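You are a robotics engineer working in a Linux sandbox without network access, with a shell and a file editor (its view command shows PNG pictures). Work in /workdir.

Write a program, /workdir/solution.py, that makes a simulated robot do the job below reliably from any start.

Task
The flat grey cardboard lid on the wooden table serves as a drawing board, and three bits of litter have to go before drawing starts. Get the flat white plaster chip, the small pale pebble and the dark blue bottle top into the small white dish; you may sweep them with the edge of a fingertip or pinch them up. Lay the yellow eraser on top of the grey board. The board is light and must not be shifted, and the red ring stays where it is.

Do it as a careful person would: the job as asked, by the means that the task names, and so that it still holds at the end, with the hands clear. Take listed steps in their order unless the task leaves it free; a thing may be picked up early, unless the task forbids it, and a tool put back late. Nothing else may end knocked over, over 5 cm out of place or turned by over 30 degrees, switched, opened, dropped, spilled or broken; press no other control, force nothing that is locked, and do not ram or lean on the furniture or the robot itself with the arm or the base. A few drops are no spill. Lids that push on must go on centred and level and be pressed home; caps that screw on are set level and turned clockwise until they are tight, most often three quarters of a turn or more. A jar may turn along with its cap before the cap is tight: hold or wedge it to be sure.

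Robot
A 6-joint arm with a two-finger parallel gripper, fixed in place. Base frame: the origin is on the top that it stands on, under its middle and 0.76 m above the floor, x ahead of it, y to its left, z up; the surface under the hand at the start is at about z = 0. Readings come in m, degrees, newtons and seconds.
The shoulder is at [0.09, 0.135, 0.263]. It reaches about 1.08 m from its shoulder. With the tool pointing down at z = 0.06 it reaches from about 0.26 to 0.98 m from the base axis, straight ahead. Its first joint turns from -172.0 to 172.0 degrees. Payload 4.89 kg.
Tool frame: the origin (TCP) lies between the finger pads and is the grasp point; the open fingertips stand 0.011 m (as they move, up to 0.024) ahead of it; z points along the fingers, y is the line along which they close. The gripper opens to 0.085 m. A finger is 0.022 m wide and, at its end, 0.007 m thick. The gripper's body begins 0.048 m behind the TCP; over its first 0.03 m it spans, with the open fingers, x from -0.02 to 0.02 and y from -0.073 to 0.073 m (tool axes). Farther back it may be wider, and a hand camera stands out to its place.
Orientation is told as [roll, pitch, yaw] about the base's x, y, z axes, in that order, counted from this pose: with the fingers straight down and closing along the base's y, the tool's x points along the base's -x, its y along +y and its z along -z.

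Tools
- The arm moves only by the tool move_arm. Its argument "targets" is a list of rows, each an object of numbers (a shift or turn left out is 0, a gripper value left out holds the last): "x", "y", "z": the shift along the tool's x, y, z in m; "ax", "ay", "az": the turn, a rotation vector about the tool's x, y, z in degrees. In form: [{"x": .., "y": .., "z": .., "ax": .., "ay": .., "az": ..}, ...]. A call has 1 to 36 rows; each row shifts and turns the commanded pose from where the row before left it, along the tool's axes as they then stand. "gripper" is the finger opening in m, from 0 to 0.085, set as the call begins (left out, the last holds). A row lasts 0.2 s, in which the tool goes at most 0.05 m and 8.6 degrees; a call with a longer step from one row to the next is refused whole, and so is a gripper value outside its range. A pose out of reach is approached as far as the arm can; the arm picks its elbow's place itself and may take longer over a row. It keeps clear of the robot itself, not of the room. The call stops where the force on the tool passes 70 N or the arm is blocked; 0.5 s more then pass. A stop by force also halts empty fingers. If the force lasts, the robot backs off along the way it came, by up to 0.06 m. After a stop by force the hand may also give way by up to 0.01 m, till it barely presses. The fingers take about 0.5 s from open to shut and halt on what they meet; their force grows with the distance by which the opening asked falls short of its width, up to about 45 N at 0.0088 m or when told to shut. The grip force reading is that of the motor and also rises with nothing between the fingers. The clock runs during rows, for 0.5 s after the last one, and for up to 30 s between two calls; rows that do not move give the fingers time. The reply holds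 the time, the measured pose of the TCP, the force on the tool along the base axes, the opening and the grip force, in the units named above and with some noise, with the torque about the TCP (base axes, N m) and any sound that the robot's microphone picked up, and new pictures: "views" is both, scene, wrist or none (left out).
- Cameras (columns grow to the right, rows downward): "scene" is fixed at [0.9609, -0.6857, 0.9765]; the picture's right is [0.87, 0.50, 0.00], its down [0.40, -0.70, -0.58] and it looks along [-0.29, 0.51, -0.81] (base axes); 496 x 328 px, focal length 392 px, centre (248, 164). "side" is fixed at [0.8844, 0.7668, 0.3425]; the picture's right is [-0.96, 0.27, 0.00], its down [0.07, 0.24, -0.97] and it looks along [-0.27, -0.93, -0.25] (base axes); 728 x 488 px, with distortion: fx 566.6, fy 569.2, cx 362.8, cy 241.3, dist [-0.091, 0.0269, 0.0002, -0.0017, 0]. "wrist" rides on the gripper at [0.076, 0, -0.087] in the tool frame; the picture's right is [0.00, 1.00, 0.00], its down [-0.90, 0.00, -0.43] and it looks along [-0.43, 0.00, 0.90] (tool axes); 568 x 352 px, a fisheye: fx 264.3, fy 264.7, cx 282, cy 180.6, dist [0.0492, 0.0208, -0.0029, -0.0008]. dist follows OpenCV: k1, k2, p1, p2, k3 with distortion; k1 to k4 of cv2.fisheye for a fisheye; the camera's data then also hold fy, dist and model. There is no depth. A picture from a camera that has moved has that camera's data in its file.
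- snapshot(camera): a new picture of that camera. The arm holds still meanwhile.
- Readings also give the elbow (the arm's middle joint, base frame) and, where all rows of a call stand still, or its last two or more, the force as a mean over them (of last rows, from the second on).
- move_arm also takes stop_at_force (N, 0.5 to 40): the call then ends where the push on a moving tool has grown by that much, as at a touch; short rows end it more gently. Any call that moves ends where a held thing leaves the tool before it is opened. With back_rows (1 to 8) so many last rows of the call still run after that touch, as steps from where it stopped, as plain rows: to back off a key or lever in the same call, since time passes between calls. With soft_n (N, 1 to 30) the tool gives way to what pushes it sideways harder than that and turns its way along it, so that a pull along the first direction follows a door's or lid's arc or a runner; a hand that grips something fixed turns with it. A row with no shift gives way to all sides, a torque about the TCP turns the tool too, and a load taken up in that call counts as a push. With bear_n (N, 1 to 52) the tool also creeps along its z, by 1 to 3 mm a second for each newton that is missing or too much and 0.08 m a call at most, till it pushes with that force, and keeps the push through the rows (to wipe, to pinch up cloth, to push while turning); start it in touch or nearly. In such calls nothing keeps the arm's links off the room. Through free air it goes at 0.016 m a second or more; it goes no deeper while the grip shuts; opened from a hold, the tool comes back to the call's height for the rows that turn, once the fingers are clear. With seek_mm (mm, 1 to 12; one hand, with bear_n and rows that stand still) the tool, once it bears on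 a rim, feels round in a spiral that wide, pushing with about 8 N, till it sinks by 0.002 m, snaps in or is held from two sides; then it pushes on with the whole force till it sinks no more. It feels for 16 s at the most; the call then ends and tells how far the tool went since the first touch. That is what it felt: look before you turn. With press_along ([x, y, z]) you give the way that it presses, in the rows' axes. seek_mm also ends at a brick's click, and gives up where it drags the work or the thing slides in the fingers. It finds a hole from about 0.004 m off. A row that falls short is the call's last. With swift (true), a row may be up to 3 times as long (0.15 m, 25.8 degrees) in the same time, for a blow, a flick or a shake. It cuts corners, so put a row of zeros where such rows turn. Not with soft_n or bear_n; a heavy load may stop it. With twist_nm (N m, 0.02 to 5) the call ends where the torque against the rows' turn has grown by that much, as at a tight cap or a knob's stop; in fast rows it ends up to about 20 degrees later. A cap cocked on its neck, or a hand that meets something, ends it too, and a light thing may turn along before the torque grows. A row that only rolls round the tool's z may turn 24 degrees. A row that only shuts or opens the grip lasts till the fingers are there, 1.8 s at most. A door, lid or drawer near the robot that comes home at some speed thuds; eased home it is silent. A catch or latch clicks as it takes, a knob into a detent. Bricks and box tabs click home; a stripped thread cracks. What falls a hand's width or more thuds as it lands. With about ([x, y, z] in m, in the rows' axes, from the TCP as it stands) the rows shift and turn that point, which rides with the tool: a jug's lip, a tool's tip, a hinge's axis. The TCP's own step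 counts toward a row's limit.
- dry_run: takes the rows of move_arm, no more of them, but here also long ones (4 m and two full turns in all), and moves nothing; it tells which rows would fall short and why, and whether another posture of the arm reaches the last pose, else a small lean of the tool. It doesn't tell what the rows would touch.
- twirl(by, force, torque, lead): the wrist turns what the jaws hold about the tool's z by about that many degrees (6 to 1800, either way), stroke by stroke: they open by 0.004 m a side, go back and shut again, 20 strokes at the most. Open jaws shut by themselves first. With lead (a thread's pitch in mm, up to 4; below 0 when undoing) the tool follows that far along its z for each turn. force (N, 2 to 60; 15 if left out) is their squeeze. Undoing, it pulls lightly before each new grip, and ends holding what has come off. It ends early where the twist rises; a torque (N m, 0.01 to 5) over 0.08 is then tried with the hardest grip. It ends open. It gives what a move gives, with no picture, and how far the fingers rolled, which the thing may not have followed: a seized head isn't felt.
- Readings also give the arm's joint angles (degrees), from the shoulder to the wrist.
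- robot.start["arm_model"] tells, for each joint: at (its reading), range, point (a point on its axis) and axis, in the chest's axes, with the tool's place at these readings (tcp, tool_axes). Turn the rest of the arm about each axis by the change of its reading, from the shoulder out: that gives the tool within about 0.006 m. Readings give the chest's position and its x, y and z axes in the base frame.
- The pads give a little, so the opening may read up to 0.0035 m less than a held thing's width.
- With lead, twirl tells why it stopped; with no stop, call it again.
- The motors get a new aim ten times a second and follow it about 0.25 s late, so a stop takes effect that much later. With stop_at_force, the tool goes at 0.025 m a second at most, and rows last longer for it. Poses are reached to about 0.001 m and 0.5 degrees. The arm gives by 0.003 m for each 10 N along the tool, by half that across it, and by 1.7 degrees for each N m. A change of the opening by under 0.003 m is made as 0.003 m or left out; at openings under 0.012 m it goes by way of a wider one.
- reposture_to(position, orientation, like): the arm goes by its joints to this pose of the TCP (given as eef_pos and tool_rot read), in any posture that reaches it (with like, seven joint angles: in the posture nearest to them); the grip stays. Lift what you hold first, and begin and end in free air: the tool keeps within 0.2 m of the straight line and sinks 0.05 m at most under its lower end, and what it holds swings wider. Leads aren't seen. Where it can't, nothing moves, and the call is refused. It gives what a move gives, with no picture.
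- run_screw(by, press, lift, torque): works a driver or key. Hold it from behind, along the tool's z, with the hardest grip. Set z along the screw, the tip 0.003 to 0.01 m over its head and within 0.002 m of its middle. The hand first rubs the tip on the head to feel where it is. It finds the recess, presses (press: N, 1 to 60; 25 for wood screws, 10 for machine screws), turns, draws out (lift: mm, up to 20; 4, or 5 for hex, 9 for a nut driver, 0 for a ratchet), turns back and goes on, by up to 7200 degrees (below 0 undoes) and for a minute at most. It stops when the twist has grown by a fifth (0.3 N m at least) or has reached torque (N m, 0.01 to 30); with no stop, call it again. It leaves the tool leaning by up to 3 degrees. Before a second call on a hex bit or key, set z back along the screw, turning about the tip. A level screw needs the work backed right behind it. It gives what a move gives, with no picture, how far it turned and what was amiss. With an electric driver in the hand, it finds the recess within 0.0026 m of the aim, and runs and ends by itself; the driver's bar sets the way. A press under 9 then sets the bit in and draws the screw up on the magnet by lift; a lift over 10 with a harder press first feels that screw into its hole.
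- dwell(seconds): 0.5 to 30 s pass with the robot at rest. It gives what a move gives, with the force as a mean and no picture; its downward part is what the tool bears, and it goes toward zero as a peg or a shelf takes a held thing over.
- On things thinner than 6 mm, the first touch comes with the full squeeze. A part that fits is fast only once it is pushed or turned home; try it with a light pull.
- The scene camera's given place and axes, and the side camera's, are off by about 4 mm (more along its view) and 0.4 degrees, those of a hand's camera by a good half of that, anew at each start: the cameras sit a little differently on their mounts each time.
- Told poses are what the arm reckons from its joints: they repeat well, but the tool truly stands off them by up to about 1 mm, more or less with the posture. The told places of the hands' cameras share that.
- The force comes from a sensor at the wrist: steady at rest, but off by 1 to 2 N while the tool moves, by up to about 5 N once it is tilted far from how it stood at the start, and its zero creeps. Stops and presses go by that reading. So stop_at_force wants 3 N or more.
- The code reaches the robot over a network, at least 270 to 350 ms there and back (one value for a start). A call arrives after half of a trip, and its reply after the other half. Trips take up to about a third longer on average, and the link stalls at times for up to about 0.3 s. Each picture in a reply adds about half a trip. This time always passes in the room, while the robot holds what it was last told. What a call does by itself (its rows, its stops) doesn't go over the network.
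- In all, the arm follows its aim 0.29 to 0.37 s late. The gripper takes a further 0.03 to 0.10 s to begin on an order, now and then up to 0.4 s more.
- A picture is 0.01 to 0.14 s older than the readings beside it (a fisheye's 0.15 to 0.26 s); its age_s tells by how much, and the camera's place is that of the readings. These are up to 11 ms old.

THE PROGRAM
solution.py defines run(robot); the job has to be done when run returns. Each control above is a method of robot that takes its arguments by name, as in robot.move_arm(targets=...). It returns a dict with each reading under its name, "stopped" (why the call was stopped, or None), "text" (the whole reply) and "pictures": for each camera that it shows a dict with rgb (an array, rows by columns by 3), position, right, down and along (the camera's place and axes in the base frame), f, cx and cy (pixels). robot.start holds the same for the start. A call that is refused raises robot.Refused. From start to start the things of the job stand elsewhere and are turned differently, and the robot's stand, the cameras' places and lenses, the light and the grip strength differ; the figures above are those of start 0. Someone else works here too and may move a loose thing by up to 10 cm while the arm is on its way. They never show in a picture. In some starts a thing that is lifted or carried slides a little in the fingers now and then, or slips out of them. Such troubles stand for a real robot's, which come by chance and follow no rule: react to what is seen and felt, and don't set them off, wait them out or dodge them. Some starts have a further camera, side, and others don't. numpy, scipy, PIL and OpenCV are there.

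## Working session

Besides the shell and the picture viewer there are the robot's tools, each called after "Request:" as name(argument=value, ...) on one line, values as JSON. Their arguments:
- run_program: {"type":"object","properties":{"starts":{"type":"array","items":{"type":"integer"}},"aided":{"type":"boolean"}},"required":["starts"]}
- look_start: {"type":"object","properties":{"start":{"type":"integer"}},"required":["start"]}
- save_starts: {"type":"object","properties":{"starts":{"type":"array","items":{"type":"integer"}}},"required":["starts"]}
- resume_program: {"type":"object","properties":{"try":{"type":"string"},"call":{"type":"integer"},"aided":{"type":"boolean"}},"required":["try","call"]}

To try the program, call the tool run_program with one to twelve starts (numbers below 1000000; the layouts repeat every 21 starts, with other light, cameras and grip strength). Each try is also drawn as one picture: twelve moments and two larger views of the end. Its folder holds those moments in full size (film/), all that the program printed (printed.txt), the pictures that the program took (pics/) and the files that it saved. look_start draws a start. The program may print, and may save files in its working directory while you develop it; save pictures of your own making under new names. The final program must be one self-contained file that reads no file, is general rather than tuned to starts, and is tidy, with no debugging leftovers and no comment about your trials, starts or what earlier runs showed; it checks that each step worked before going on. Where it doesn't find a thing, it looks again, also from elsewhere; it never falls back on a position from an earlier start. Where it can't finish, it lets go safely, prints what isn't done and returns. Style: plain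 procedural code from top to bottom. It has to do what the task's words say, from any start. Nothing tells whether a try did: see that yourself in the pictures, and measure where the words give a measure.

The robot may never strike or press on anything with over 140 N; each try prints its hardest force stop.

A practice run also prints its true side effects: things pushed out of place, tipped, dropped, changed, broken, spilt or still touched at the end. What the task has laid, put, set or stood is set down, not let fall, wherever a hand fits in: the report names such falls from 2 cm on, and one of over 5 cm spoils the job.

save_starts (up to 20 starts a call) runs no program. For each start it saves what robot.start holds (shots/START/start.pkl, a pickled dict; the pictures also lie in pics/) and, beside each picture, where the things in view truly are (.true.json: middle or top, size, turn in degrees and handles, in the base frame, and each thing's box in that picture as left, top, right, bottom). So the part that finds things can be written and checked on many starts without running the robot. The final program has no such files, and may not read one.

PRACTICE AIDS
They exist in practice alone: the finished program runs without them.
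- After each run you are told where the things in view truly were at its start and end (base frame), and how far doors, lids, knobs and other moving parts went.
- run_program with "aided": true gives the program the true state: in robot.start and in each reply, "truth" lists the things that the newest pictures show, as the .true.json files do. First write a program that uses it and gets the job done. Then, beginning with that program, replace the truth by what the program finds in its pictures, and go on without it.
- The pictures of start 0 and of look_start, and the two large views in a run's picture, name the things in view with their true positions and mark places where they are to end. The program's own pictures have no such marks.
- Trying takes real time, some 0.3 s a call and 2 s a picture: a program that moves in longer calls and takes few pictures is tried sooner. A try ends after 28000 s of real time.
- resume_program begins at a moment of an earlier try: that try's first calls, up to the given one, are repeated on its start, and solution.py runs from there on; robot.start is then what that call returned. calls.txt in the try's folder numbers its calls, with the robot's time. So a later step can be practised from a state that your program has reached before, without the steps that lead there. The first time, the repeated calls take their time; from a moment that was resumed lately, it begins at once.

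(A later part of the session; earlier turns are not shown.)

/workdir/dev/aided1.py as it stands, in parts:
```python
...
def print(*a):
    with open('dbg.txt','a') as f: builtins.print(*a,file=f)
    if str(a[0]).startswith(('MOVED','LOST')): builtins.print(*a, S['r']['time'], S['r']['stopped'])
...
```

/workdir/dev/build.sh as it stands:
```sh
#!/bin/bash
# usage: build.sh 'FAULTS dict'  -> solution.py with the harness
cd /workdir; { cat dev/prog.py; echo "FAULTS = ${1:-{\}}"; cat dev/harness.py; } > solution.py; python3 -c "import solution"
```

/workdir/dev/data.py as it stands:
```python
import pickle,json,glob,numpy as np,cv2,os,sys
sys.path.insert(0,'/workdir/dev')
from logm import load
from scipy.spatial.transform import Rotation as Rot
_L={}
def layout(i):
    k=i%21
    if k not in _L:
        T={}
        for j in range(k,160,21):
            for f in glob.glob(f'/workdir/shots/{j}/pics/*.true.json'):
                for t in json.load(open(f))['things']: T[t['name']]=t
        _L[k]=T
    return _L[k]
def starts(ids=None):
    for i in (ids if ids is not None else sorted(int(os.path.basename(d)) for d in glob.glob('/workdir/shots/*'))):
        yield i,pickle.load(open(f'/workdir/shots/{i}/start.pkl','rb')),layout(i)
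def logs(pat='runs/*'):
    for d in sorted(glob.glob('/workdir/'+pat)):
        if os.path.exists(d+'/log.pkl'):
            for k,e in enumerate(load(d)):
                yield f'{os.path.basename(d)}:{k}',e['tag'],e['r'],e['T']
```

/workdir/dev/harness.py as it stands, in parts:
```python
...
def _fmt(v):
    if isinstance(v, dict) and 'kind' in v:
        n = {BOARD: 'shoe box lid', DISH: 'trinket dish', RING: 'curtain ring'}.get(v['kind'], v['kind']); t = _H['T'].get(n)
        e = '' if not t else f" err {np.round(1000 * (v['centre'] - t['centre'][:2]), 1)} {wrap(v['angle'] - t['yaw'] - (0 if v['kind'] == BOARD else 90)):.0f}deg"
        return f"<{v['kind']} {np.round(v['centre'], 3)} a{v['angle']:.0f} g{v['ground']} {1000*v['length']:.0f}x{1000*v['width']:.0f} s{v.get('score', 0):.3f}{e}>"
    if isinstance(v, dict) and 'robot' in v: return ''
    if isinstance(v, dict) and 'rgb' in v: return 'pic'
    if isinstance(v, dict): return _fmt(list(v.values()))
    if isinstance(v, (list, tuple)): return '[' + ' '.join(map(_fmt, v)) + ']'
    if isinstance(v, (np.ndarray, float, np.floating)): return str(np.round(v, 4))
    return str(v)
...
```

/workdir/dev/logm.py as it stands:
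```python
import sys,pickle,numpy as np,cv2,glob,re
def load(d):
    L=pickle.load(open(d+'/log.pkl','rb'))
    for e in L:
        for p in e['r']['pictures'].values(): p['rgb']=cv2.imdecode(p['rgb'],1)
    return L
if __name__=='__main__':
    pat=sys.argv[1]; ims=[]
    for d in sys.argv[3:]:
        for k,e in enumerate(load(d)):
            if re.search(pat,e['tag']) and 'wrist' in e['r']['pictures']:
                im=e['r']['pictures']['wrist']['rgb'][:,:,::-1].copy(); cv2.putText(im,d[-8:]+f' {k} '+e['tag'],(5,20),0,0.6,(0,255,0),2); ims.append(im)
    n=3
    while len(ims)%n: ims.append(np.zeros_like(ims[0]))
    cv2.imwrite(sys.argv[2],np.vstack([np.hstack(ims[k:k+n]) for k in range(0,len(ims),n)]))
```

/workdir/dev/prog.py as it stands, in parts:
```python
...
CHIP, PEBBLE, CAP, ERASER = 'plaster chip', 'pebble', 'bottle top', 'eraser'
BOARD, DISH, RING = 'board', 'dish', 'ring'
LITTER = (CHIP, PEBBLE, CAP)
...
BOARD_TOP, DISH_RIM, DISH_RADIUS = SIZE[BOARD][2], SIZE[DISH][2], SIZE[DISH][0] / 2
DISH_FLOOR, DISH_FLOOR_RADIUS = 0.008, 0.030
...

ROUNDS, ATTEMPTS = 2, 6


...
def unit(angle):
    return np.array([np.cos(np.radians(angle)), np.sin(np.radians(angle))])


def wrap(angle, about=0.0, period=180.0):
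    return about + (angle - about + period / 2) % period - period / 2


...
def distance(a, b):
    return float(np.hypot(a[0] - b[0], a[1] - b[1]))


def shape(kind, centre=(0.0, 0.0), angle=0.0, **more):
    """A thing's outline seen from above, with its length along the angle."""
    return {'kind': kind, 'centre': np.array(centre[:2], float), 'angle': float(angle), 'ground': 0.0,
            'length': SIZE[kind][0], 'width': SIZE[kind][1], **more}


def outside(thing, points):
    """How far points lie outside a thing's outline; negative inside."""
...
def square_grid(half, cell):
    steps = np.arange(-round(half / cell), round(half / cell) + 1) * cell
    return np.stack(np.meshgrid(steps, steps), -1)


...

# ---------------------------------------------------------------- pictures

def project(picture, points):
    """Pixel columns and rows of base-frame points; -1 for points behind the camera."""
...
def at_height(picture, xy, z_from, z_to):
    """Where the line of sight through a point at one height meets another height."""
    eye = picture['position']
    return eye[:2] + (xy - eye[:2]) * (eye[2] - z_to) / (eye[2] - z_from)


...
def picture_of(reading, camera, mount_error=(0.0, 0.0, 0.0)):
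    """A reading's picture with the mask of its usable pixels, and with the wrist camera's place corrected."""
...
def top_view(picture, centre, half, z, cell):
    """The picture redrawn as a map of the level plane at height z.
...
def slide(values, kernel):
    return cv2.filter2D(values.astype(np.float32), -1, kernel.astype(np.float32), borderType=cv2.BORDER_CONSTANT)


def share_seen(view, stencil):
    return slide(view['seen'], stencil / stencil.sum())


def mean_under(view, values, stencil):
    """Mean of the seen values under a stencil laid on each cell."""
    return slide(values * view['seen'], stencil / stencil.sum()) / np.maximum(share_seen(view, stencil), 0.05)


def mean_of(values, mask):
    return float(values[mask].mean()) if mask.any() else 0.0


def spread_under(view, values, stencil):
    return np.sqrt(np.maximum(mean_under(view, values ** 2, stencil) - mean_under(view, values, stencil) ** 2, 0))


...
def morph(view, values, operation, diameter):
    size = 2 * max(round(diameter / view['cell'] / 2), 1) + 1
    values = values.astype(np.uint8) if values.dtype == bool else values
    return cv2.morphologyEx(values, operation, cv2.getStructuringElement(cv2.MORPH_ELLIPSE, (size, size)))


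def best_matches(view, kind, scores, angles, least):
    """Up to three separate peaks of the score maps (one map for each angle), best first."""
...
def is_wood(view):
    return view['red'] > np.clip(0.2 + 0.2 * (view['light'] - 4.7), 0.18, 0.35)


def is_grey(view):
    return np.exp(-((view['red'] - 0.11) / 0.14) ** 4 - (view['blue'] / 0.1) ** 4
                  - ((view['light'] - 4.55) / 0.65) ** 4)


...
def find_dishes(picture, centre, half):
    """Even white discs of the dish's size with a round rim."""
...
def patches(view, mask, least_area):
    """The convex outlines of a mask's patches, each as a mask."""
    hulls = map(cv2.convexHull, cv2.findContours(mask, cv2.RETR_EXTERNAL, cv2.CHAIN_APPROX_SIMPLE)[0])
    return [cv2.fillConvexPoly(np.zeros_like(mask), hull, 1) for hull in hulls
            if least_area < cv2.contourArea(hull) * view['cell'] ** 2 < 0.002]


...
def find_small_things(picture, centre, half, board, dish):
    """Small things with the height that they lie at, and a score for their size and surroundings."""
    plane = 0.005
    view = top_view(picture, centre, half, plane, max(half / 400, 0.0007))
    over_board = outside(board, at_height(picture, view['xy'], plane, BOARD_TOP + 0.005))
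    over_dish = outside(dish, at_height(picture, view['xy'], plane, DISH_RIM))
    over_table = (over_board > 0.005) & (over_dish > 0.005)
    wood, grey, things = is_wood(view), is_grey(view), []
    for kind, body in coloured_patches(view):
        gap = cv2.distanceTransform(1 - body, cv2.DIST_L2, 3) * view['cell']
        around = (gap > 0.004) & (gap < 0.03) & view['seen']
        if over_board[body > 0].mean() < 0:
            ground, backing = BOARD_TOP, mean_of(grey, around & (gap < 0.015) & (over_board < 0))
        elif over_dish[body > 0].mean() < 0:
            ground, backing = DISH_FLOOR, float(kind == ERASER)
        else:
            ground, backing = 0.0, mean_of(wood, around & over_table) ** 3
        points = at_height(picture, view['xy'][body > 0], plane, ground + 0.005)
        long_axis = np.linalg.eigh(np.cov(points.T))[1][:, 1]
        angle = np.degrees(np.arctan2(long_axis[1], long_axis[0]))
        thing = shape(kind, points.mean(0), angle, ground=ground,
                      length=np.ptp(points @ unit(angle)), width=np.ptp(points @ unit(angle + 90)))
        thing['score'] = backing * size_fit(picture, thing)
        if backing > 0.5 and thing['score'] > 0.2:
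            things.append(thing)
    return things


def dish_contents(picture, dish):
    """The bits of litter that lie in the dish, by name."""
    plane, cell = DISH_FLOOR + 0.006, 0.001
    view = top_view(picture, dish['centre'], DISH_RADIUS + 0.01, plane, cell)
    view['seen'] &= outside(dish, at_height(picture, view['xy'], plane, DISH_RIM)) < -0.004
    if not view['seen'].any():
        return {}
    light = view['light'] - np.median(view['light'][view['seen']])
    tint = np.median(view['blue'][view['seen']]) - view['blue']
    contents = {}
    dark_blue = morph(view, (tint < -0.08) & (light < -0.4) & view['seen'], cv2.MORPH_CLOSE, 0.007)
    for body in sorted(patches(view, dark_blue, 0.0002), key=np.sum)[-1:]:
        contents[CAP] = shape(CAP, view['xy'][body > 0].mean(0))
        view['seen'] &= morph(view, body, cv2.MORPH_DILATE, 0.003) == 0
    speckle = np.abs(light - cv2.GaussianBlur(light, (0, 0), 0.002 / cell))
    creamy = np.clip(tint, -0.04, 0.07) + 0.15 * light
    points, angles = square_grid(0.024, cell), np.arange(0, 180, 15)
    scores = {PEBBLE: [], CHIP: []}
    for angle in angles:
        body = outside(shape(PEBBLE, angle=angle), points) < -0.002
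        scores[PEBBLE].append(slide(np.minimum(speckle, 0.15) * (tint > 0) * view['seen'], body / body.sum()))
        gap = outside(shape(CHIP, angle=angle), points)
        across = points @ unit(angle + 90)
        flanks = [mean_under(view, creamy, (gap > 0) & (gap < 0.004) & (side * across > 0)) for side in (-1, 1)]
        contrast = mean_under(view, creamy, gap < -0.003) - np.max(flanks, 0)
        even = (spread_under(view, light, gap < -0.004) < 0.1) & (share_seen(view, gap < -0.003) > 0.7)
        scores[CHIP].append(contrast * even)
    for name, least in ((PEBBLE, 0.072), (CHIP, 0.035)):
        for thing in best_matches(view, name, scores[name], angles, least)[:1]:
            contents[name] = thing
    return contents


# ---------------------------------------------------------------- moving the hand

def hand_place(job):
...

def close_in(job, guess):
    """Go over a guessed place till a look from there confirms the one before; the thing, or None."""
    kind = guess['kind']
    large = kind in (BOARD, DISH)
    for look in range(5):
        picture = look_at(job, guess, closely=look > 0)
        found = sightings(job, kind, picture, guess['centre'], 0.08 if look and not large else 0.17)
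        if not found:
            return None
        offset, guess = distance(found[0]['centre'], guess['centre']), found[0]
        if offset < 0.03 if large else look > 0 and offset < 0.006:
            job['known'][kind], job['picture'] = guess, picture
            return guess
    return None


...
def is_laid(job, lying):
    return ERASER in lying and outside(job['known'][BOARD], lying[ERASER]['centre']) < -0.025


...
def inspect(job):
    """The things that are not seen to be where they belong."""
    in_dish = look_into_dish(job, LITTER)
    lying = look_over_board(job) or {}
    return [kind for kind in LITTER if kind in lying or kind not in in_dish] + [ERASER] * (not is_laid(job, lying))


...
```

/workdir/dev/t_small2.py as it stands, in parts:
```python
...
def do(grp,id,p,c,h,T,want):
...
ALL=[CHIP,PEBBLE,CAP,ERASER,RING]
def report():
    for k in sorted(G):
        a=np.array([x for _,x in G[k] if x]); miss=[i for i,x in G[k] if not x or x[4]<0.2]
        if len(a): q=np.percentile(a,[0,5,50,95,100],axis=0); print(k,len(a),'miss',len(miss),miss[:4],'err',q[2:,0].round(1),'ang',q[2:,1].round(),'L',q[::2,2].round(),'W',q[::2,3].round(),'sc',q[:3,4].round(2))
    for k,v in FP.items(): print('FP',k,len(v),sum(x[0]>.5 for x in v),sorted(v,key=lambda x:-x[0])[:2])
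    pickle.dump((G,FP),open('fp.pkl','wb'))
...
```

View /workdir/dev/m1.png

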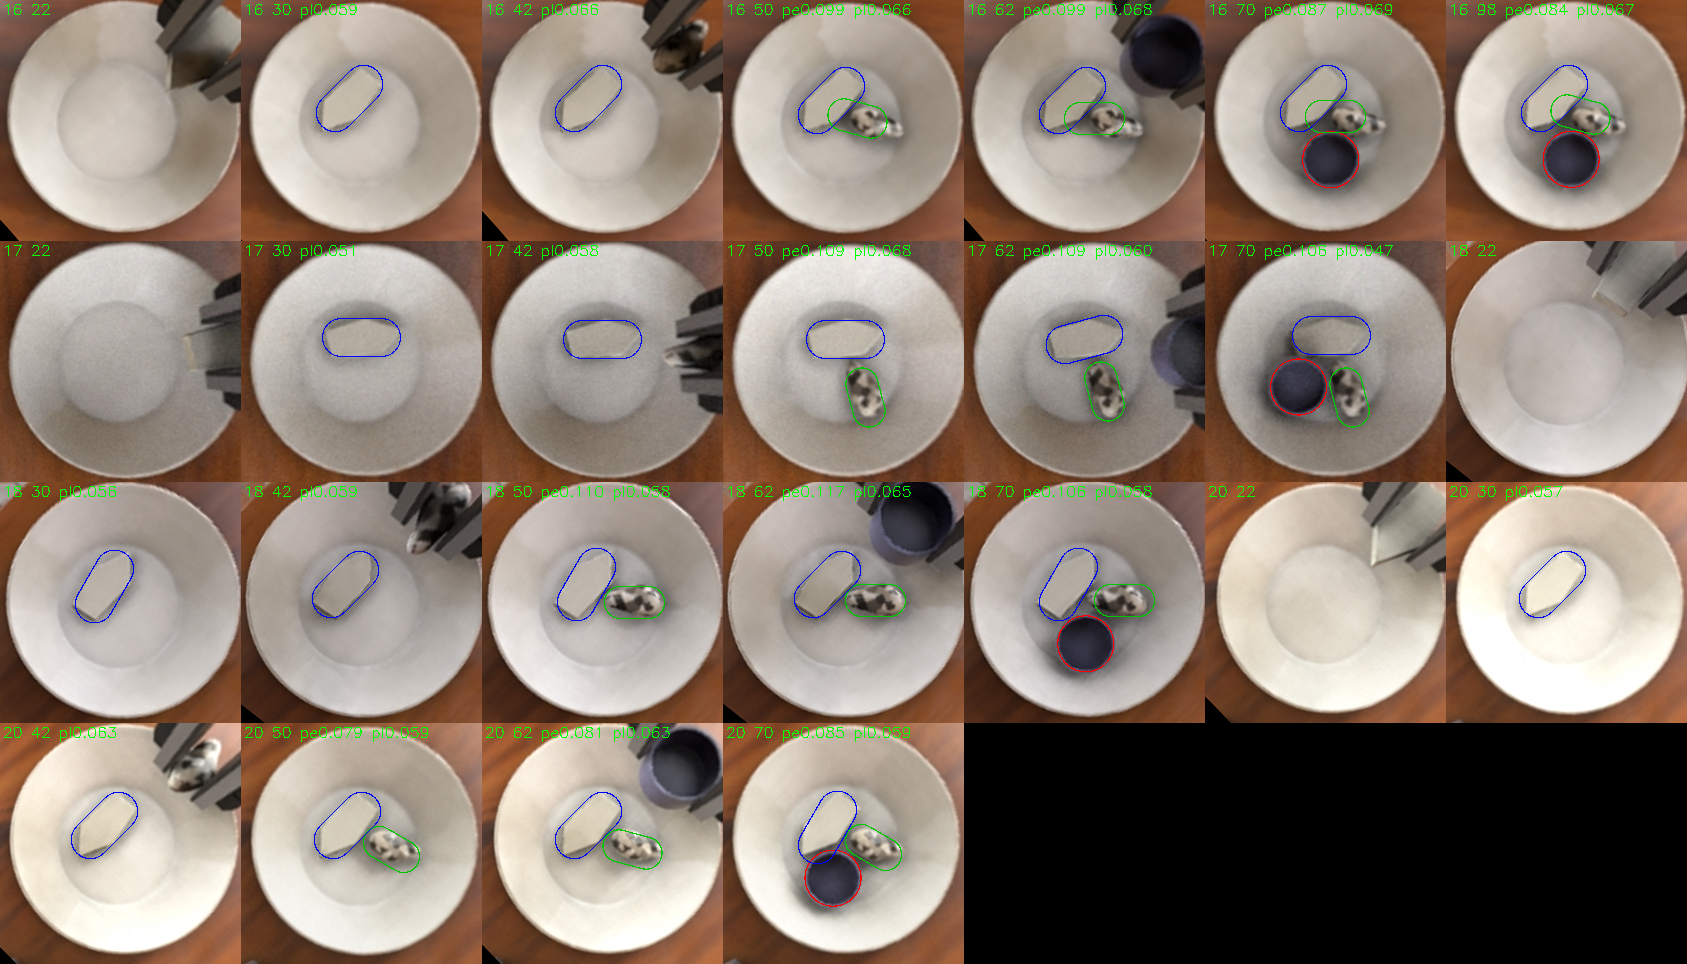

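```bash
cd /workdir/dev && python3 - <<'E'
s=open('prog.py').read()
a=s.index("def dish_contents"); b=s.index("# ---------------------------------------------------------------- moving the hand")
s=s[:a]+'''def dish_contents(picture, dish):
    """The litter in the dish by name: the bottle top is dark, the chip creamier than the dish, the pebble speckled."""
    plane, cell = DISH_FLOOR + 0.006, 0.001
    view = top_view(picture, dish['centre'], DISH_RADIUS + 0.01, plane, cell)
    view['seen'] &= outside(dish, at_height(picture, view['xy'], plane, DISH_RIM)) < -0.004
    if not view['seen'].any():
        return {}
    light = view['light'] - np.median(view['light'][view['seen']])
    tint = np.median(view['blue'][view['seen']]) - view['blue']
    points, angles, contents = square_grid(0.024, cell), np.arange(0, 180, 15), {}

    dark_blue = morph(view, (tint < -0.08) & (light < -0.4) & view['seen'], cv2.MORPH_CLOSE, 0.007)
    for body in sorted(patches(view, dark_blue, 0.0002), key=np.sum)[-1:]:
        contents[CAP] = shape(CAP, view['xy'][body > 0].mean(0))
        view['seen'] &= morph(view, body, cv2.MORPH_DILATE, 0.005) == 0

    creamy, scores = np.clip(tint, -0.04, 0.07) + 0.15 * light, []
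    for angle in angles:
        gap, across = outside(shape(CHIP, angle=angle), points), points @ unit(angle + 90)
        flanks = [mean_under(view, creamy, (gap > 0) & (gap < 0.004) & (side * across > 0)) for side in (-1, 1)]
        even = (spread_under(view, light, gap < -0.004) < 0.1) & (share_seen(view, gap < -0.003) > 0.7)
        scores.append((mean_under(view, creamy, gap < -0.003) - np.max(flanks, 0)) * even)
    for chip in best_matches(view, CHIP, scores, angles, CHIP_LEAST)[:1]:
        contents[CHIP] = chip
        view['seen'] &= outside(chip, view['xy']) > 0.001

    speckle = np.minimum(np.abs(light - cv2.GaussianBlur(light, (0, 0), 0.002 / cell)), 0.15) * view['seen']
    bodies = [outside(shape(PEBBLE, angle=angle), points) < -0.002 for angle in angles]
    scores = [slide(speckle, body / body.sum()) for body in bodies]
    for pebble in best_matches(view, PEBBLE, scores, angles, PEBBLE_LEAST)[:1]:
        contents[PEBBLE] = pebble
    return contents


'''+s[b:]
s=s.replace("ROUNDS, ATTEMPTS = 2, 6","ROUNDS, ATTEMPTS = 2, 6\nCHIP_LEAST, PEBBLE_LEAST = 0.033, 0.065")
s=s.replace("""            ground, backing = BOARD_TOP, mean_of(grey, around & (gap < 0.015) & (over_board < 0))
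""","""            ground, backing = BOARD_TOP, mean_of(np.maximum(grey, wood & (over_board > 0)), around & (gap < 0.015))
""")
open('prog.py','w').write(s)
E
cat > t_dish.py <<'E'
from data import *
import prog
from prog import *
import sys
np.set_printoptions(precision=3,suppress=True,linewidth=220)
R={}
prog.PEBBLE_LEAST=0; CL=prog.CHIP_LEAST
for id,tag,r,T in logs(sys.argv[1] if len(sys.argv)>1 else 'runs/*'):
    if 'wrist' not in r['pictures'] or distance(r['eef_pos'],T['trinket dish']['centre'])>0.05 or r['eef_pos'][2]>0.2 or tag.startswith(('over','lifted','look ')): continue
    p=picture_of(r,'wrist'); d=find_dishes(p,np.array(r['eef_pos']),0.1)
    if not d: print('no dish',id,tag); continue
    prog.CHIP_LEAST=0; c0=dish_contents(p,d[0]); prog.CHIP_LEAST=CL; c=dish_contents(p,d[0]); c[CHIP]=c0.get(CHIP)
    for n in LITTER:
        t=T[n]; inside=distance(t['centre'],T['trinket dish']['centre'])<0.05 and t['centre'][2]<0.03
        x=c.get(n); R.setdefault((n,inside,r['grip_width']<0.05),[]).append((x.get('score',1) if x else 0, distance(x['centre'],t['centre']) if x and inside else 0, abs(wrap(x['angle']-t['yaw']-90)) if x and inside else 0,id))
for k in sorted(R):
    a=np.array([x[:3] for x in R[k]]); print(k,len(a),'score',np.percentile(a[:,0],[0,10,50,90,100]),'err',np.percentile(a[:,1],[50,100]),'ang',np.percentile(a[:,2],[50,100]).round(),[x[3] for x in sorted(R[k],reverse=not k[1])[:2]])
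E
python3 t_dish.py 'runs/01*'
cat > t_small3.py <<'E'
from t_small2 import *
import re
pat=sys.argv[1] if len(sys.argv)>1 else 'runs/*'
for id,tag,r,T in logs(pat):
    if 'wrist' not in r['pictures'] or id[:3]<'012': continue
    p=picture_of(r,'wrist'); c=np.array(r['eef_pos']); last=tag.split('/')[-1]
    if last=='close_in board': do('board',id,p,c,0.2,T,ALL)
    elif last.startswith('close_in') and last[9:] in ALL:
        n=last[9:]; do(('near' if c[2]>0.12 else 'hover')+(' on board' if T[n]['centre'][2]>0.025 else ' on table'),id,p,c,0.17,T,[n,RING])
report()
E
python3 t_small3.py; python3 t_small2.py | grep -v ring
```

```text
('bottle top', False, False) 71 score [0. 0. 0. 0. 0.] err [0. 0.] ang [0. 0.] ['012_start20:9', '012_start20:4']
('bottle top', False, True) 62 score [0. 0. 0. 0. 0.] err [0. 0.] ang [0. 0.] ['012_start20:8', '012_start20:16']
('bottle top', True, False) 26 score [1. 1. 1. 1. 1.] err [0.002 0.006] ang [42. 86.] ['011_start13:20', '010_start5:20']
('pebble', False, False) 51 score [0.019 0.02  0.022 0.025 0.029] err [0. 0.] ang [0. 0.] ['010_start5:8', '011_start10:8']
('pebble', False, True) 42 score [0.015 0.018 0.025 0.034 0.043] err [0. 0.] ang [0. 0.] ['010_start5:12', '010_start19:6']
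('pebble', True, False) 46 score [0.089 0.094 0.104 0.115 0.121] err [0.002 0.005] ang [ 9. 33.] ['011_start14:14', '012_start20:13']
('pebble', True, True) 20 score [0.096 0.103 0.11  0.12  0.123] err [0.002 0.005] ang [10. 20.] ['012_start20:16', '011_start9:18']
('plaster chip', False, False) 32 score [0.009 0.01  0.015 0.019 0.022] err [0. 0.] ang [0. 0.] ['012_start20:4', '012_start20:3']
('plaster chip', False, True) 19 score [0.011 0.012 0.017 0.022 0.024] err [0. 0.] ang [0. 0.] ['012_start16:8', '011_start10:6']
('plaster chip', True, False) 65 score [0.048 0.054 0.059 0.069 0.077] err [0.003 0.005] ang [ 3. 15.] ['012_start17:17', '012_start17:22']
('plaster chip', True, True) 43 score [0.053 0.057 0.062 0.071 0.08 ] err [0.003 0.01 ] ang [3. 9.] ['010_start5:12', '011_start8:12']
('board', 'bottle top') 4 miss 0 [] err [2.4 3.2 3.3] ang [39. 47. 48.] L [30. 32. 33.] W [29. 29. 31.] sc [0.98 0.98 0.99]
('board', 'eraser') 9 miss 0 [] err [2.7 3.3 3.3] ang [1. 1. 1.] L [32. 33. 34.] W [15. 16. 17.] sc [0.81 0.83 0.88]
('board', 'pebble') 4 miss 0 [] err [2.4 3.6 3.7] ang [ 8. 10. 10.] L [24. 26. 29.] W [15. 15. 16.] sc [0.73 0.74 0.86]
('board', 'plaster chip') 4 miss 0 [] err [2.9 3.4 3.5] ang [3. 3. 3.] L [37. 37. 39.] W [19. 20. 20.] sc [0.94 0.94 0.97]
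('hover on board', 'bottle top') 4 miss 0 [] err [3.4 3.9 3.9] ang [52. 83. 86.] L [33. 35. 36.] W [29. 31. 32.] sc [0.83 0.83 0.89]
('hover on board', 'pebble') 4 miss 0 [] err [2.4 2.9 2.9] ang [11. 12. 12.] L [24. 28. 33.] W [15. 15. 15.] sc [0.68 0.71 0.91]
('hover on board', 'plaster chip') 4 miss 0 [] err [2.1 2.2 2.3] ang [1. 2. 2.] L [37. 38. 39.] W [19. 20. 20.] sc [0.95 0.95 0.97]
('hover on table', 'eraser') 4 miss 0 [] err [2.9 3.  3. ] ang [0. 1. 1.] L [38. 38. 40.] W [20. 20. 21.] sc [0.96 0.96 0.98]
('near on board', 'bottle top') 4 miss 0 [] err [3.  3.7 3.9] ang [55. 85. 87.] L [31. 33. 35.] W [29. 30. 31.] sc [0.91 0.91 0.95]
('near on board', 'pebble') 4 miss 0 [] err [2.6 3.2 3.3] ang [11. 11. 11.] L [25. 27. 31.] W [15. 15. 15.] sc [0.77 0.78 0.89]
('near on board', 'plaster chip') 4 miss 0 [] err [2.3 2.7 2.7] ang [2. 2. 2.] L [37. 38. 39.] W [19. 20. 20.] sc [0.96 0.97 0.98]
('near on table', 'eraser') 4 miss 0 [] err [3.  3.4 3.5] ang [0. 1. 1.] L [37. 38. 39.] W [20. 21. 21.] sc [0.98 0.98 1.  ]
('near on table', 'ring') 1 miss 0 [] err [1.8 1.8 1.8] ang [82. 82. 82.] L [36. 36. 36.] W [33. 33. 33.] sc [0.95 0.95 0.95]
FP ('near on table', 'plaster chip') 1 1 [(0.77, '012_start16:19', [0.35, -0.39])]
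('board', 'bottle top') 16 miss 0 [] err [2.3 5.1 6.2] ang [53. 80. 83.] L [27. 32. 36.] W [25. 30. 32.] sc [0.7  0.73 0.98]
('board', 'eraser') 2 miss 0 [] err [1.5 1.8 1.8] ang [2. 2. 2.] L [38. 41. 44.] W [23. 25. 26.] sc [0.95 0.95 0.95]
('board', 'pebble') 16 miss 0 [] err [2.2 4.  5. ] ang [12. 17. 24.] L [24. 26. 29.] W [11. 15. 16.] sc [0.6  0.64 0.81]
('board', 'plaster chip') 16 miss 0 [] err [2.9 4.9 7.2] ang [2. 3. 3.] L [35. 37. 39.] W [18. 19. 21.] sc [0.58 0.81 0.97]
('laid', 'eraser') 16 miss 0 [] err [1.6 4.1 5.3] ang [0. 1. 1.] L [32. 34. 36.] W [16. 17. 18.] sc [0.57 0.65 0.92]
('look', 'bottle top') 32 miss 0 [] err [2.  5.8 7. ] ang [51. 70. 72.] L [29. 33. 36.] W [27. 30. 32.] sc [0.67 0.72 0.93]
('look', 'eraser') 34 miss 0 [] err [2.3 5.  5.9] ang [1. 1. 2.] L [36. 38. 41.] W [19. 20. 22.] sc [0.93 0.95 0.99]
('look', 'pebble') 32 miss 0 [] err [2.5 4.5 6. ] ang [10. 16. 18.] L [24. 27. 33.] W [12. 15. 16.] sc [0.63 0.67 0.9 ]
('look', 'plaster chip') 32 miss 0 [] err [2.5 5.2 5.5] ang [1. 2. 3.] L [36. 38. 40.] W [18. 19. 20.] sc [0.6  0.78 0.97]
('scene', 'bottle top') 158 miss 2 [1, 104] err [ 6.3 14.1 22. ] ang [51. 86. 90.] L [25. 38. 51.] W [21. 29. 37.] sc [0.47 0.66 0.94]
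('scene', 'eraser') 158 miss 2 [98, 135] err [ 6.8 16.9 23.5] ang [ 5. 18. 50.] L [32. 42. 56.] W [17. 25. 41.] sc [0.67 0.82 0.99]
('scene', 'pebble') 92 miss 68 [0, 1, 2, 4] err [ 6.8 13.7 25.1] ang [13. 35. 48.] L [18. 25. 34.] W [ 7. 11. 17.] sc [0.2  0.23 0.52]
('scene', 'plaster chip') 159 miss 1 [104] err [ 6.8 14.6 18.9] ang [ 2.  7. 10.] L [30. 37. 44.] W [15. 20. 24.] sc [0.61 0.81 0.97]
('wrist', 'bottle top') 71 miss 0 [] err [2.4 5.7 9.1] ang [41. 83. 88.] L [28. 34. 41.] W [20. 30. 34.] sc [0.55 0.77 0.96]
('wrist', 'eraser') 60 miss 0 [] err [3.1 6.  6.9] ang [1. 5. 6.] L [32. 39. 48.] W [17. 22. 30.] sc [0.69 0.92 0.99]
('wrist', 'pebble') 62 miss 12 [3, 18, 50, 64] err [ 2.9  6.3 10.8] ang [10. 27. 39.] L [18. 26. 33.] W [ 8. 14. 17.] sc [0.24 0.32 0.71]
('wrist', 'plaster chip') 73 miss 0 [] err [ 2.9  6.2 10. ] ang [2. 4. 5.] L [34. 37. 40.] W [16. 19. 23.] sc [0.6  0.86 0.98]
FP ('scene', 'pebble') 208 131 [(1.0, 0, [0.17, 0.36]), (1.0, 2, [0.79, -0.13])]
FP ('scene', 'bottle top') 6 5 [(0.84, 1, [0.47, -0.42]), (0.82, 1, [0.56, -0.39])]
FP ('scene', 'plaster chip') 80 49 [(0.99, 28, [0.05, -0.26]), (0.98, 142, [0.07, -0.72])]
FP ('wrist', 'plaster chip') 10 5 [(0.9, 18, [0.06, -0.26]), (0.73, 3, [0.24, -0.42])]
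FP ('wrist', 'pebble') 57 28 [(1.0, 20, [0.3, -0.93]), (1.0, 40, [0.25, -0.91])]
FP ('scene', 'eraser') 1 1 [(0.99, 135, [0.74, -0.17])]
FP ('board', 'pebble') 6 5 [(0.85, '011_start8:1', [0.61, -0.4]), (0.72, '010_start3:1', [0.45, -0.67])]
FP ('look', 'pebble') 6 2 [(0.67, '011_start10:15', [1.03, 0.06]), (0.55, '010_start5:15', [0.94, -0.03])]
FP ('laid', 'pebble') 2 1 [(0.56, '011_start15:25', [0.44, -0.57]), (0.5, '011_start6:25', [0.27, -0.44])]
```

```bash
cd /workdir/dev && cat > fpm.py <<'E'
from data import *
from prog import *
G,FP=pickle.load(open('fp.pkl','rb')); items=[(k,x) for k,v in FP.items() for x in v if isinstance(x[1],str)]
if len(sys.argv)>1: items=[(k,(0,i,None)) for k,v in G.items() for i,x in v if isinstance(i,str) and (not x or x[4]<float(sys.argv[1]))]
ims=[];Ls={}
for k,(sc,id,c) in items[:24]:
    d,n=id.split(':'); L=Ls.setdefault(d,load('/workdir/runs/'+d)); e=L[int(n)]; p=picture_of(e['r'],'wrist')
    if c is None: c=e['T'][k[1] if k[1]!=RING else 'curtain ring']['centre']
    else: c=[*c,0.005]
    u,v=project(p,np.array(c,float)); im=cv2.getRectSubPix(p['rgb'][:,:,::-1].copy(),(140,110),(float(u),float(v)))
    im=cv2.resize(im,None,fx=2,fy=2,interpolation=cv2.INTER_CUBIC); cv2.circle(im,(140,110),40,(0,255,0)); cv2.putText(im,f'{id[4:]} {k[1][:6]} {sc}',(2,14),0,0.5,(0,255,0),1); ims.append(im)
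while len(ims)%6: ims.append(ims[0]*0)
cv2.imwrite('m1.png',np.vstack([np.hstack(ims[k:k+6]) for k in range(0,len(ims),6)]))
E
python3 - <<'E'
import pickle,subprocess
G,FP=pickle.load(open('/workdir/dev/fp.pkl','rb')); FP[('x','plaster chip')]=[(0.77,'012_start16:19',[0.35,-0.39])]; pickle.dump((G,FP),open('/workdir/dev/fp.pkl','wb'))
E
python3 fpm.py
```

```text
(no output)
```

View /workdir/dev/m1.png

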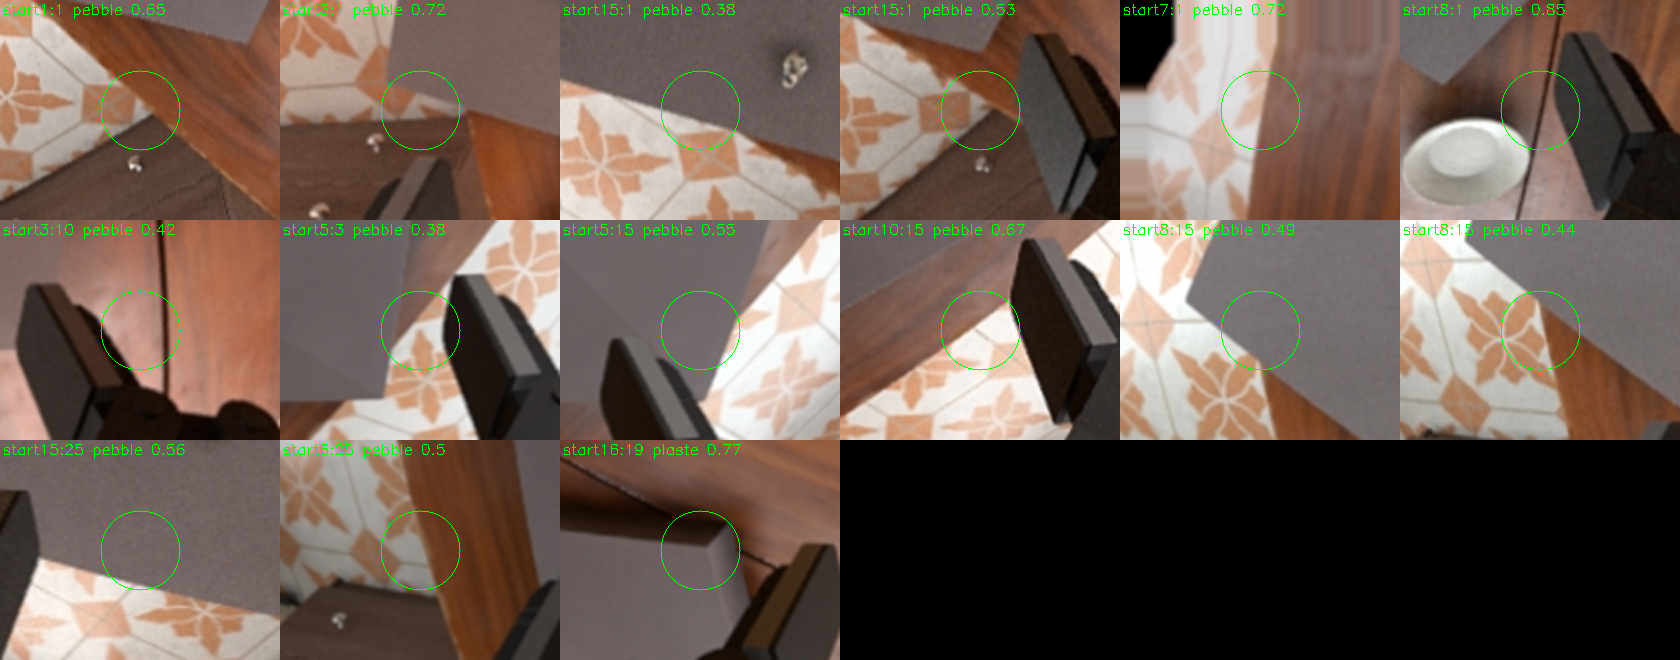

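```bash
cd /workdir/dev && python3 - <<'E'
s=open('prog.py').read()
s=s.replace("""        points = at_height(picture, view['xy'][body > 0], plane, ground + 0.005)
""","""        if kind in (CHIP, PEBBLE):
            darker = paleness < np.percentile(paleness[body > 0], 70) - 0.25
            backing *= mean_of(darker, around & (gap < 0.01) & (over_dish > 0.005)) ** 4
        points = at_height(picture, view['xy'][body > 0], plane, ground + 0.005)
""")
s=s.replace("    wood, grey, things = is_wood(view), is_grey(view), []\n","    wood, grey, paleness, things = is_wood(view), is_grey(view), view['light'] + view['blue'] / 2, []\n")
open('prog.py','w').write(s)
E
python3 t_small3.py | grep -v -e ring -e eraser -e "'bottle"; python3 t_small2.py | grep -v -e ring -e eraser -e "'bottle"
```

```text
('board', 'pebble') 4 miss 0 [] err [2.4 3.6 3.7] ang [ 8. 10. 10.] L [24. 26. 29.] W [15. 15. 16.] sc [0.73 0.74 0.81]
('board', 'plaster chip') 4 miss 0 [] err [2.9 3.4 3.5] ang [3. 3. 3.] L [37. 37. 39.] W [19. 20. 20.] sc [0.94 0.94 0.97]
('hover on board', 'pebble') 3 miss 1 ['012_start18:11'] err [2.8 2.9 2.9] ang [11. 12. 12.] L [24. 25. 33.] W [15. 15. 15.] sc [0.68 0.7  0.87]
('hover on board', 'plaster chip') 4 miss 0 [] err [2.1 2.2 2.3] ang [1. 2. 2.] L [37. 38. 39.] W [19. 20. 20.] sc [0.95 0.95 0.97]
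('near on board', 'pebble') 3 miss 1 ['012_start18:10'] err [2.6 3.2 3.3] ang [11. 11. 11.] L [25. 25. 31.] W [15. 15. 15.] sc [0.77 0.78 0.84]
('near on board', 'plaster chip') 4 miss 0 [] err [2.3 2.7 2.7] ang [2. 2. 2.] L [37. 38. 39.] W [19. 20. 20.] sc [0.96 0.97 0.98]
FP ('near on table', 'plaster chip') 1 1 [(0.6, '012_start16:19', [0.35, -0.39])]
('board', 'pebble') 15 miss 1 ['011_start8:1'] err [2.2 4.  5. ] ang [11. 17. 24.] L [24. 26. 29.] W [11. 15. 16.] sc [0.6  0.64 0.8 ]
('board', 'plaster chip') 16 miss 0 [] err [2.9 4.9 7.2] ang [2. 3. 3.] L [35. 37. 39.] W [18. 19. 21.] sc [0.58 0.81 0.97]
('look', 'pebble') 30 miss 2 ['011_start8:9', '011_start8:10'] err [2.5 4.4 6. ] ang [10. 16. 18.] L [24. 27. 33.] W [12. 15. 16.] sc [0.63 0.65 0.9 ]
('look', 'plaster chip') 32 miss 0 [] err [2.5 5.2 5.5] ang [1. 2. 3.] L [36. 38. 40.] W [18. 19. 20.] sc [0.6  0.78 0.97]
('scene', 'pebble') 91 miss 69 [0, 1, 2, 4] err [ 6.8 13.8 25.1] ang [14. 36. 48.] L [18. 25. 34.] W [ 7. 11. 17.] sc [0.2  0.24 0.5 ]
('scene', 'plaster chip') 159 miss 1 [104] err [ 6.8 14.6 18.9] ang [ 2.  7. 10.] L [30. 37. 44.] W [15. 20. 24.] sc [0.6  0.81 0.97]
('wrist', 'pebble') 60 miss 14 [3, 18, 28, 50] err [ 2.9  6.4 10.8] ang [10. 26. 38.] L [19. 26. 33.] W [ 8. 14. 17.] sc [0.24 0.32 0.72]
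('wrist', 'plaster chip') 73 miss 0 [] err [ 2.9  6.2 10. ] ang [2. 4. 5.] L [34. 37. 40.] W [16. 19. 23.] sc [0.6  0.86 0.98]
FP ('scene', 'pebble') 107 85 [(1.0, 0, [0.17, 0.36]), (1.0, 2, [0.79, -0.13])]
FP ('wrist', 'plaster chip') 3 2 [(0.9, 18, [0.06, -0.26]), (0.73, 3, [0.24, -0.42])]
FP ('scene', 'plaster chip') 34 17 [(0.99, 28, [0.05, -0.26]), (0.97, 141, [0.16, -0.61])]
FP ('wrist', 'pebble') 39 20 [(1.0, 20, [0.3, -0.93]), (1.0, 40, [0.25, -0.91])]
FP ('board', 'pebble') 2 2 [(0.72, '011_start7:1', [0.23, -0.4]), (0.61, '010_start1:1', [0.67, -0.48])]
FP ('look', 'pebble') 3 2 [(0.67, '011_start10:15', [1.03, 0.06]), (0.55, '010_start5:15', [0.94, -0.03])]
```

```bash
cd /workdir/dev && cat > peb.py <<'E'
from data import *
from prog import *
ims=[]; name=sys.argv[2] if len(sys.argv)>2 else PEBBLE
for id,tag,r,T in logs(sys.argv[1]):
    if 'wrist' not in r['pictures']: continue
    last=tag.split('/')[-1]
    if not(last in ('close_in '+name,f'look {name} 0.04') and r['eef_pos'][2]<0.12): continue
    t=T[name]; p=picture_of(r,'wrist'); c=np.array(t['centre'][:2]); xy=square_grid(0.04,0.0005)+c
    u,v=project(p,np.dstack([xy,np.full(xy.shape[:2],t['centre'][2])])); im=cv2.remap(p['rgb'][:,:,::-1].copy(),u,v,cv2.INTER_CUBIC)
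    V=top_view(p,c,0.04,t['centre'][2],0.001); gap=outside(shape(name,c,t['yaw']+90),V['xy']); pal=V['light']+V['blue']/2
    bg=np.median(pal[(gap>0.008)&(gap<0.02)]); q=np.percentile(pal[gap<-0.002],[10,50,70,90])-bg
    cv2.putText(im,id[9:],(2,12),0,0.45,(0,255,0),1); cv2.putText(im,' '.join(f'{x:.2f}' for x in q),(2,155),0,0.4,(0,255,255),1); ims.append(im)
n=10
while len(ims)%n: ims.append(ims[0]*0)
cv2.imwrite('m1.png',np.vstack([np.hstack(ims[k:k+n]) for k in range(0,len(ims),n)]))
E
python3 peb.py 'runs/01*'
```

```text
(no output)
```

View /workdir/dev/m1.png

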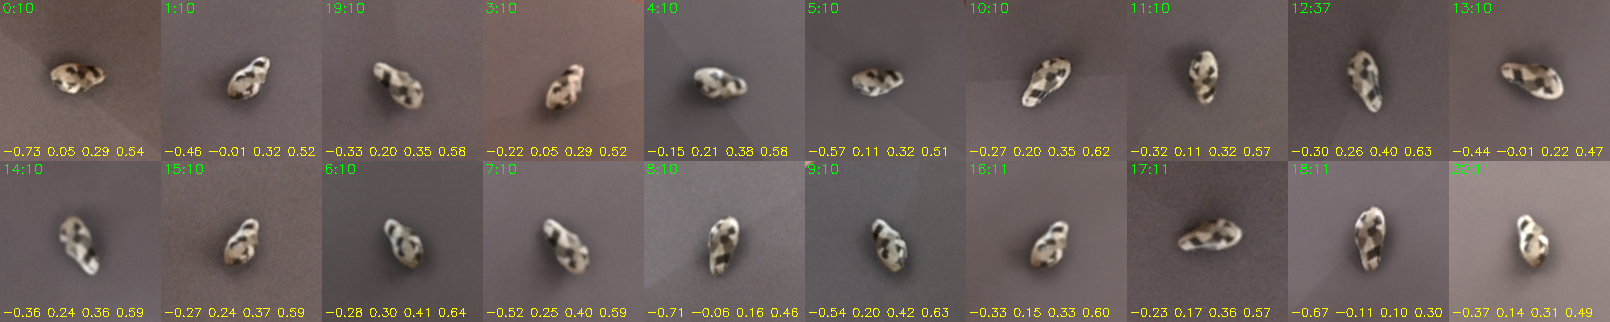

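```bash
cd /workdir/dev && python3 - <<'E'
s=open('prog.py').read()
s=s.replace("np.percentile(paleness[body > 0], 70) - 0.25","np.percentile(paleness[body > 0], 95) - 0.15")
s=s.replace("""        else:
            ground, backing = 0.0, mean_of(wood, around & over_table) ** 3
""","""        else:
            off_board_side = outside(board, view['xy'][body > 0]).mean() > 0.002
            ground, backing = 0.0, off_board_side * mean_of(wood, around & over_table) ** 3
""")
s=s.replace("""    return [kind for kind in LITTER if kind in lying or kind not in in_dish] + [ERASER] * (not is_laid(job, lying))
""","""    undone = [kind for kind in LITTER if kind not in in_dish or (kind in lying and close_in(job, lying[kind]))]
    return undone if is_laid(job, lying) else [*undone, ERASER]
""")
open('prog.py','w').write(s)
E
python3 t_small3.py | grep -v -e ring -e eraser -e "'bottle"; python3 t_small2.py | grep -v -e ring -e eraser -e "'bottle"; ./build.sh "{CHIP:0.6,PEBBLE:0.55,CAP:0.65,ERASER:0.5}"
```

```text
('board', 'pebble') 4 miss 0 [] err [2.4 3.6 3.7] ang [ 8. 10. 10.] L [24. 26. 29.] W [15. 15. 16.] sc [0.73 0.74 0.86]
('board', 'plaster chip') 4 miss 0 [] err [2.9 3.4 3.5] ang [3. 3. 3.] L [37. 37. 39.] W [19. 20. 20.] sc [0.94 0.94 0.97]
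('hover on board', 'pebble') 4 miss 0 [] err [2.4 2.9 2.9] ang [11. 12. 12.] L [24. 28. 33.] W [15. 15. 15.] sc [0.68 0.71 0.91]
('hover on board', 'plaster chip') 4 miss 0 [] err [2.1 2.2 2.3] ang [1. 2. 2.] L [37. 38. 39.] W [19. 20. 20.] sc [0.95 0.95 0.97]
('near on board', 'pebble') 4 miss 0 [] err [2.6 3.2 3.3] ang [11. 11. 11.] L [25. 27. 31.] W [15. 15. 15.] sc [0.77 0.78 0.89]
('near on board', 'plaster chip') 4 miss 0 [] err [2.3 2.7 2.7] ang [2. 2. 2.] L [37. 38. 39.] W [19. 20. 20.] sc [0.96 0.97 0.98]
('board', 'pebble') 16 miss 0 [] err [2.2 4.  5. ] ang [12. 17. 24.] L [24. 26. 29.] W [11. 15. 16.] sc [0.6  0.64 0.81]
('board', 'plaster chip') 16 miss 0 [] err [2.9 4.9 7.2] ang [2. 3. 3.] L [35. 37. 39.] W [18. 19. 21.] sc [0.58 0.81 0.97]
('look', 'pebble') 32 miss 0 [] err [2.5 4.5 6. ] ang [10. 16. 18.] L [24. 27. 33.] W [12. 15. 16.] sc [0.63 0.67 0.9 ]
('look', 'plaster chip') 32 miss 0 [] err [2.5 5.2 5.5] ang [1. 2. 3.] L [36. 38. 40.] W [18. 19. 20.] sc [0.6  0.78 0.97]
('scene', 'pebble') 92 miss 68 [0, 1, 2, 4] err [ 6.8 13.7 25.1] ang [13. 35. 48.] L [18. 25. 34.] W [ 7. 11. 17.] sc [0.2  0.23 0.52]
('scene', 'plaster chip') 159 miss 1 [104] err [ 6.8 14.6 18.9] ang [ 2.  7. 10.] L [30. 37. 44.] W [15. 20. 24.] sc [0.61 0.81 0.97]
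('wrist', 'pebble') 62 miss 12 [3, 18, 50, 64] err [ 2.9  6.3 10.8] ang [10. 27. 39.] L [18. 26. 33.] W [ 8. 14. 17.] sc [0.24 0.32 0.71]
('wrist', 'plaster chip') 73 miss 0 [] err [ 2.9  6.2 10. ] ang [2. 4. 5.] L [34. 37. 40.] W [16. 19. 23.] sc [0.6  0.86 0.98]
FP ('scene', 'pebble') 150 102 [(1.0, 0, [0.17, 0.36]), (1.0, 2, [0.79, -0.13])]
FP ('wrist', 'plaster chip') 5 4 [(0.9, 18, [0.06, -0.26]), (0.73, 3, [0.24, -0.42])]
FP ('scene', 'plaster chip') 52 31 [(0.99, 28, [0.05, -0.26]), (0.98, 142, [0.07, -0.72])]
FP ('wrist', 'pebble') 47 23 [(1.0, 20, [0.3, -0.93]), (1.0, 40, [0.25, -0.91])]
FP ('board', 'pebble') 4 3 [(0.72, '010_start3:1', [0.45, -0.67]), (0.72, '011_start7:1', [0.23, -0.4])]
FP ('look', 'pebble') 4 2 [(0.67, '011_start10:15', [1.03, 0.06]), (0.55, '010_start5:15', [0.94, -0.03])]
```

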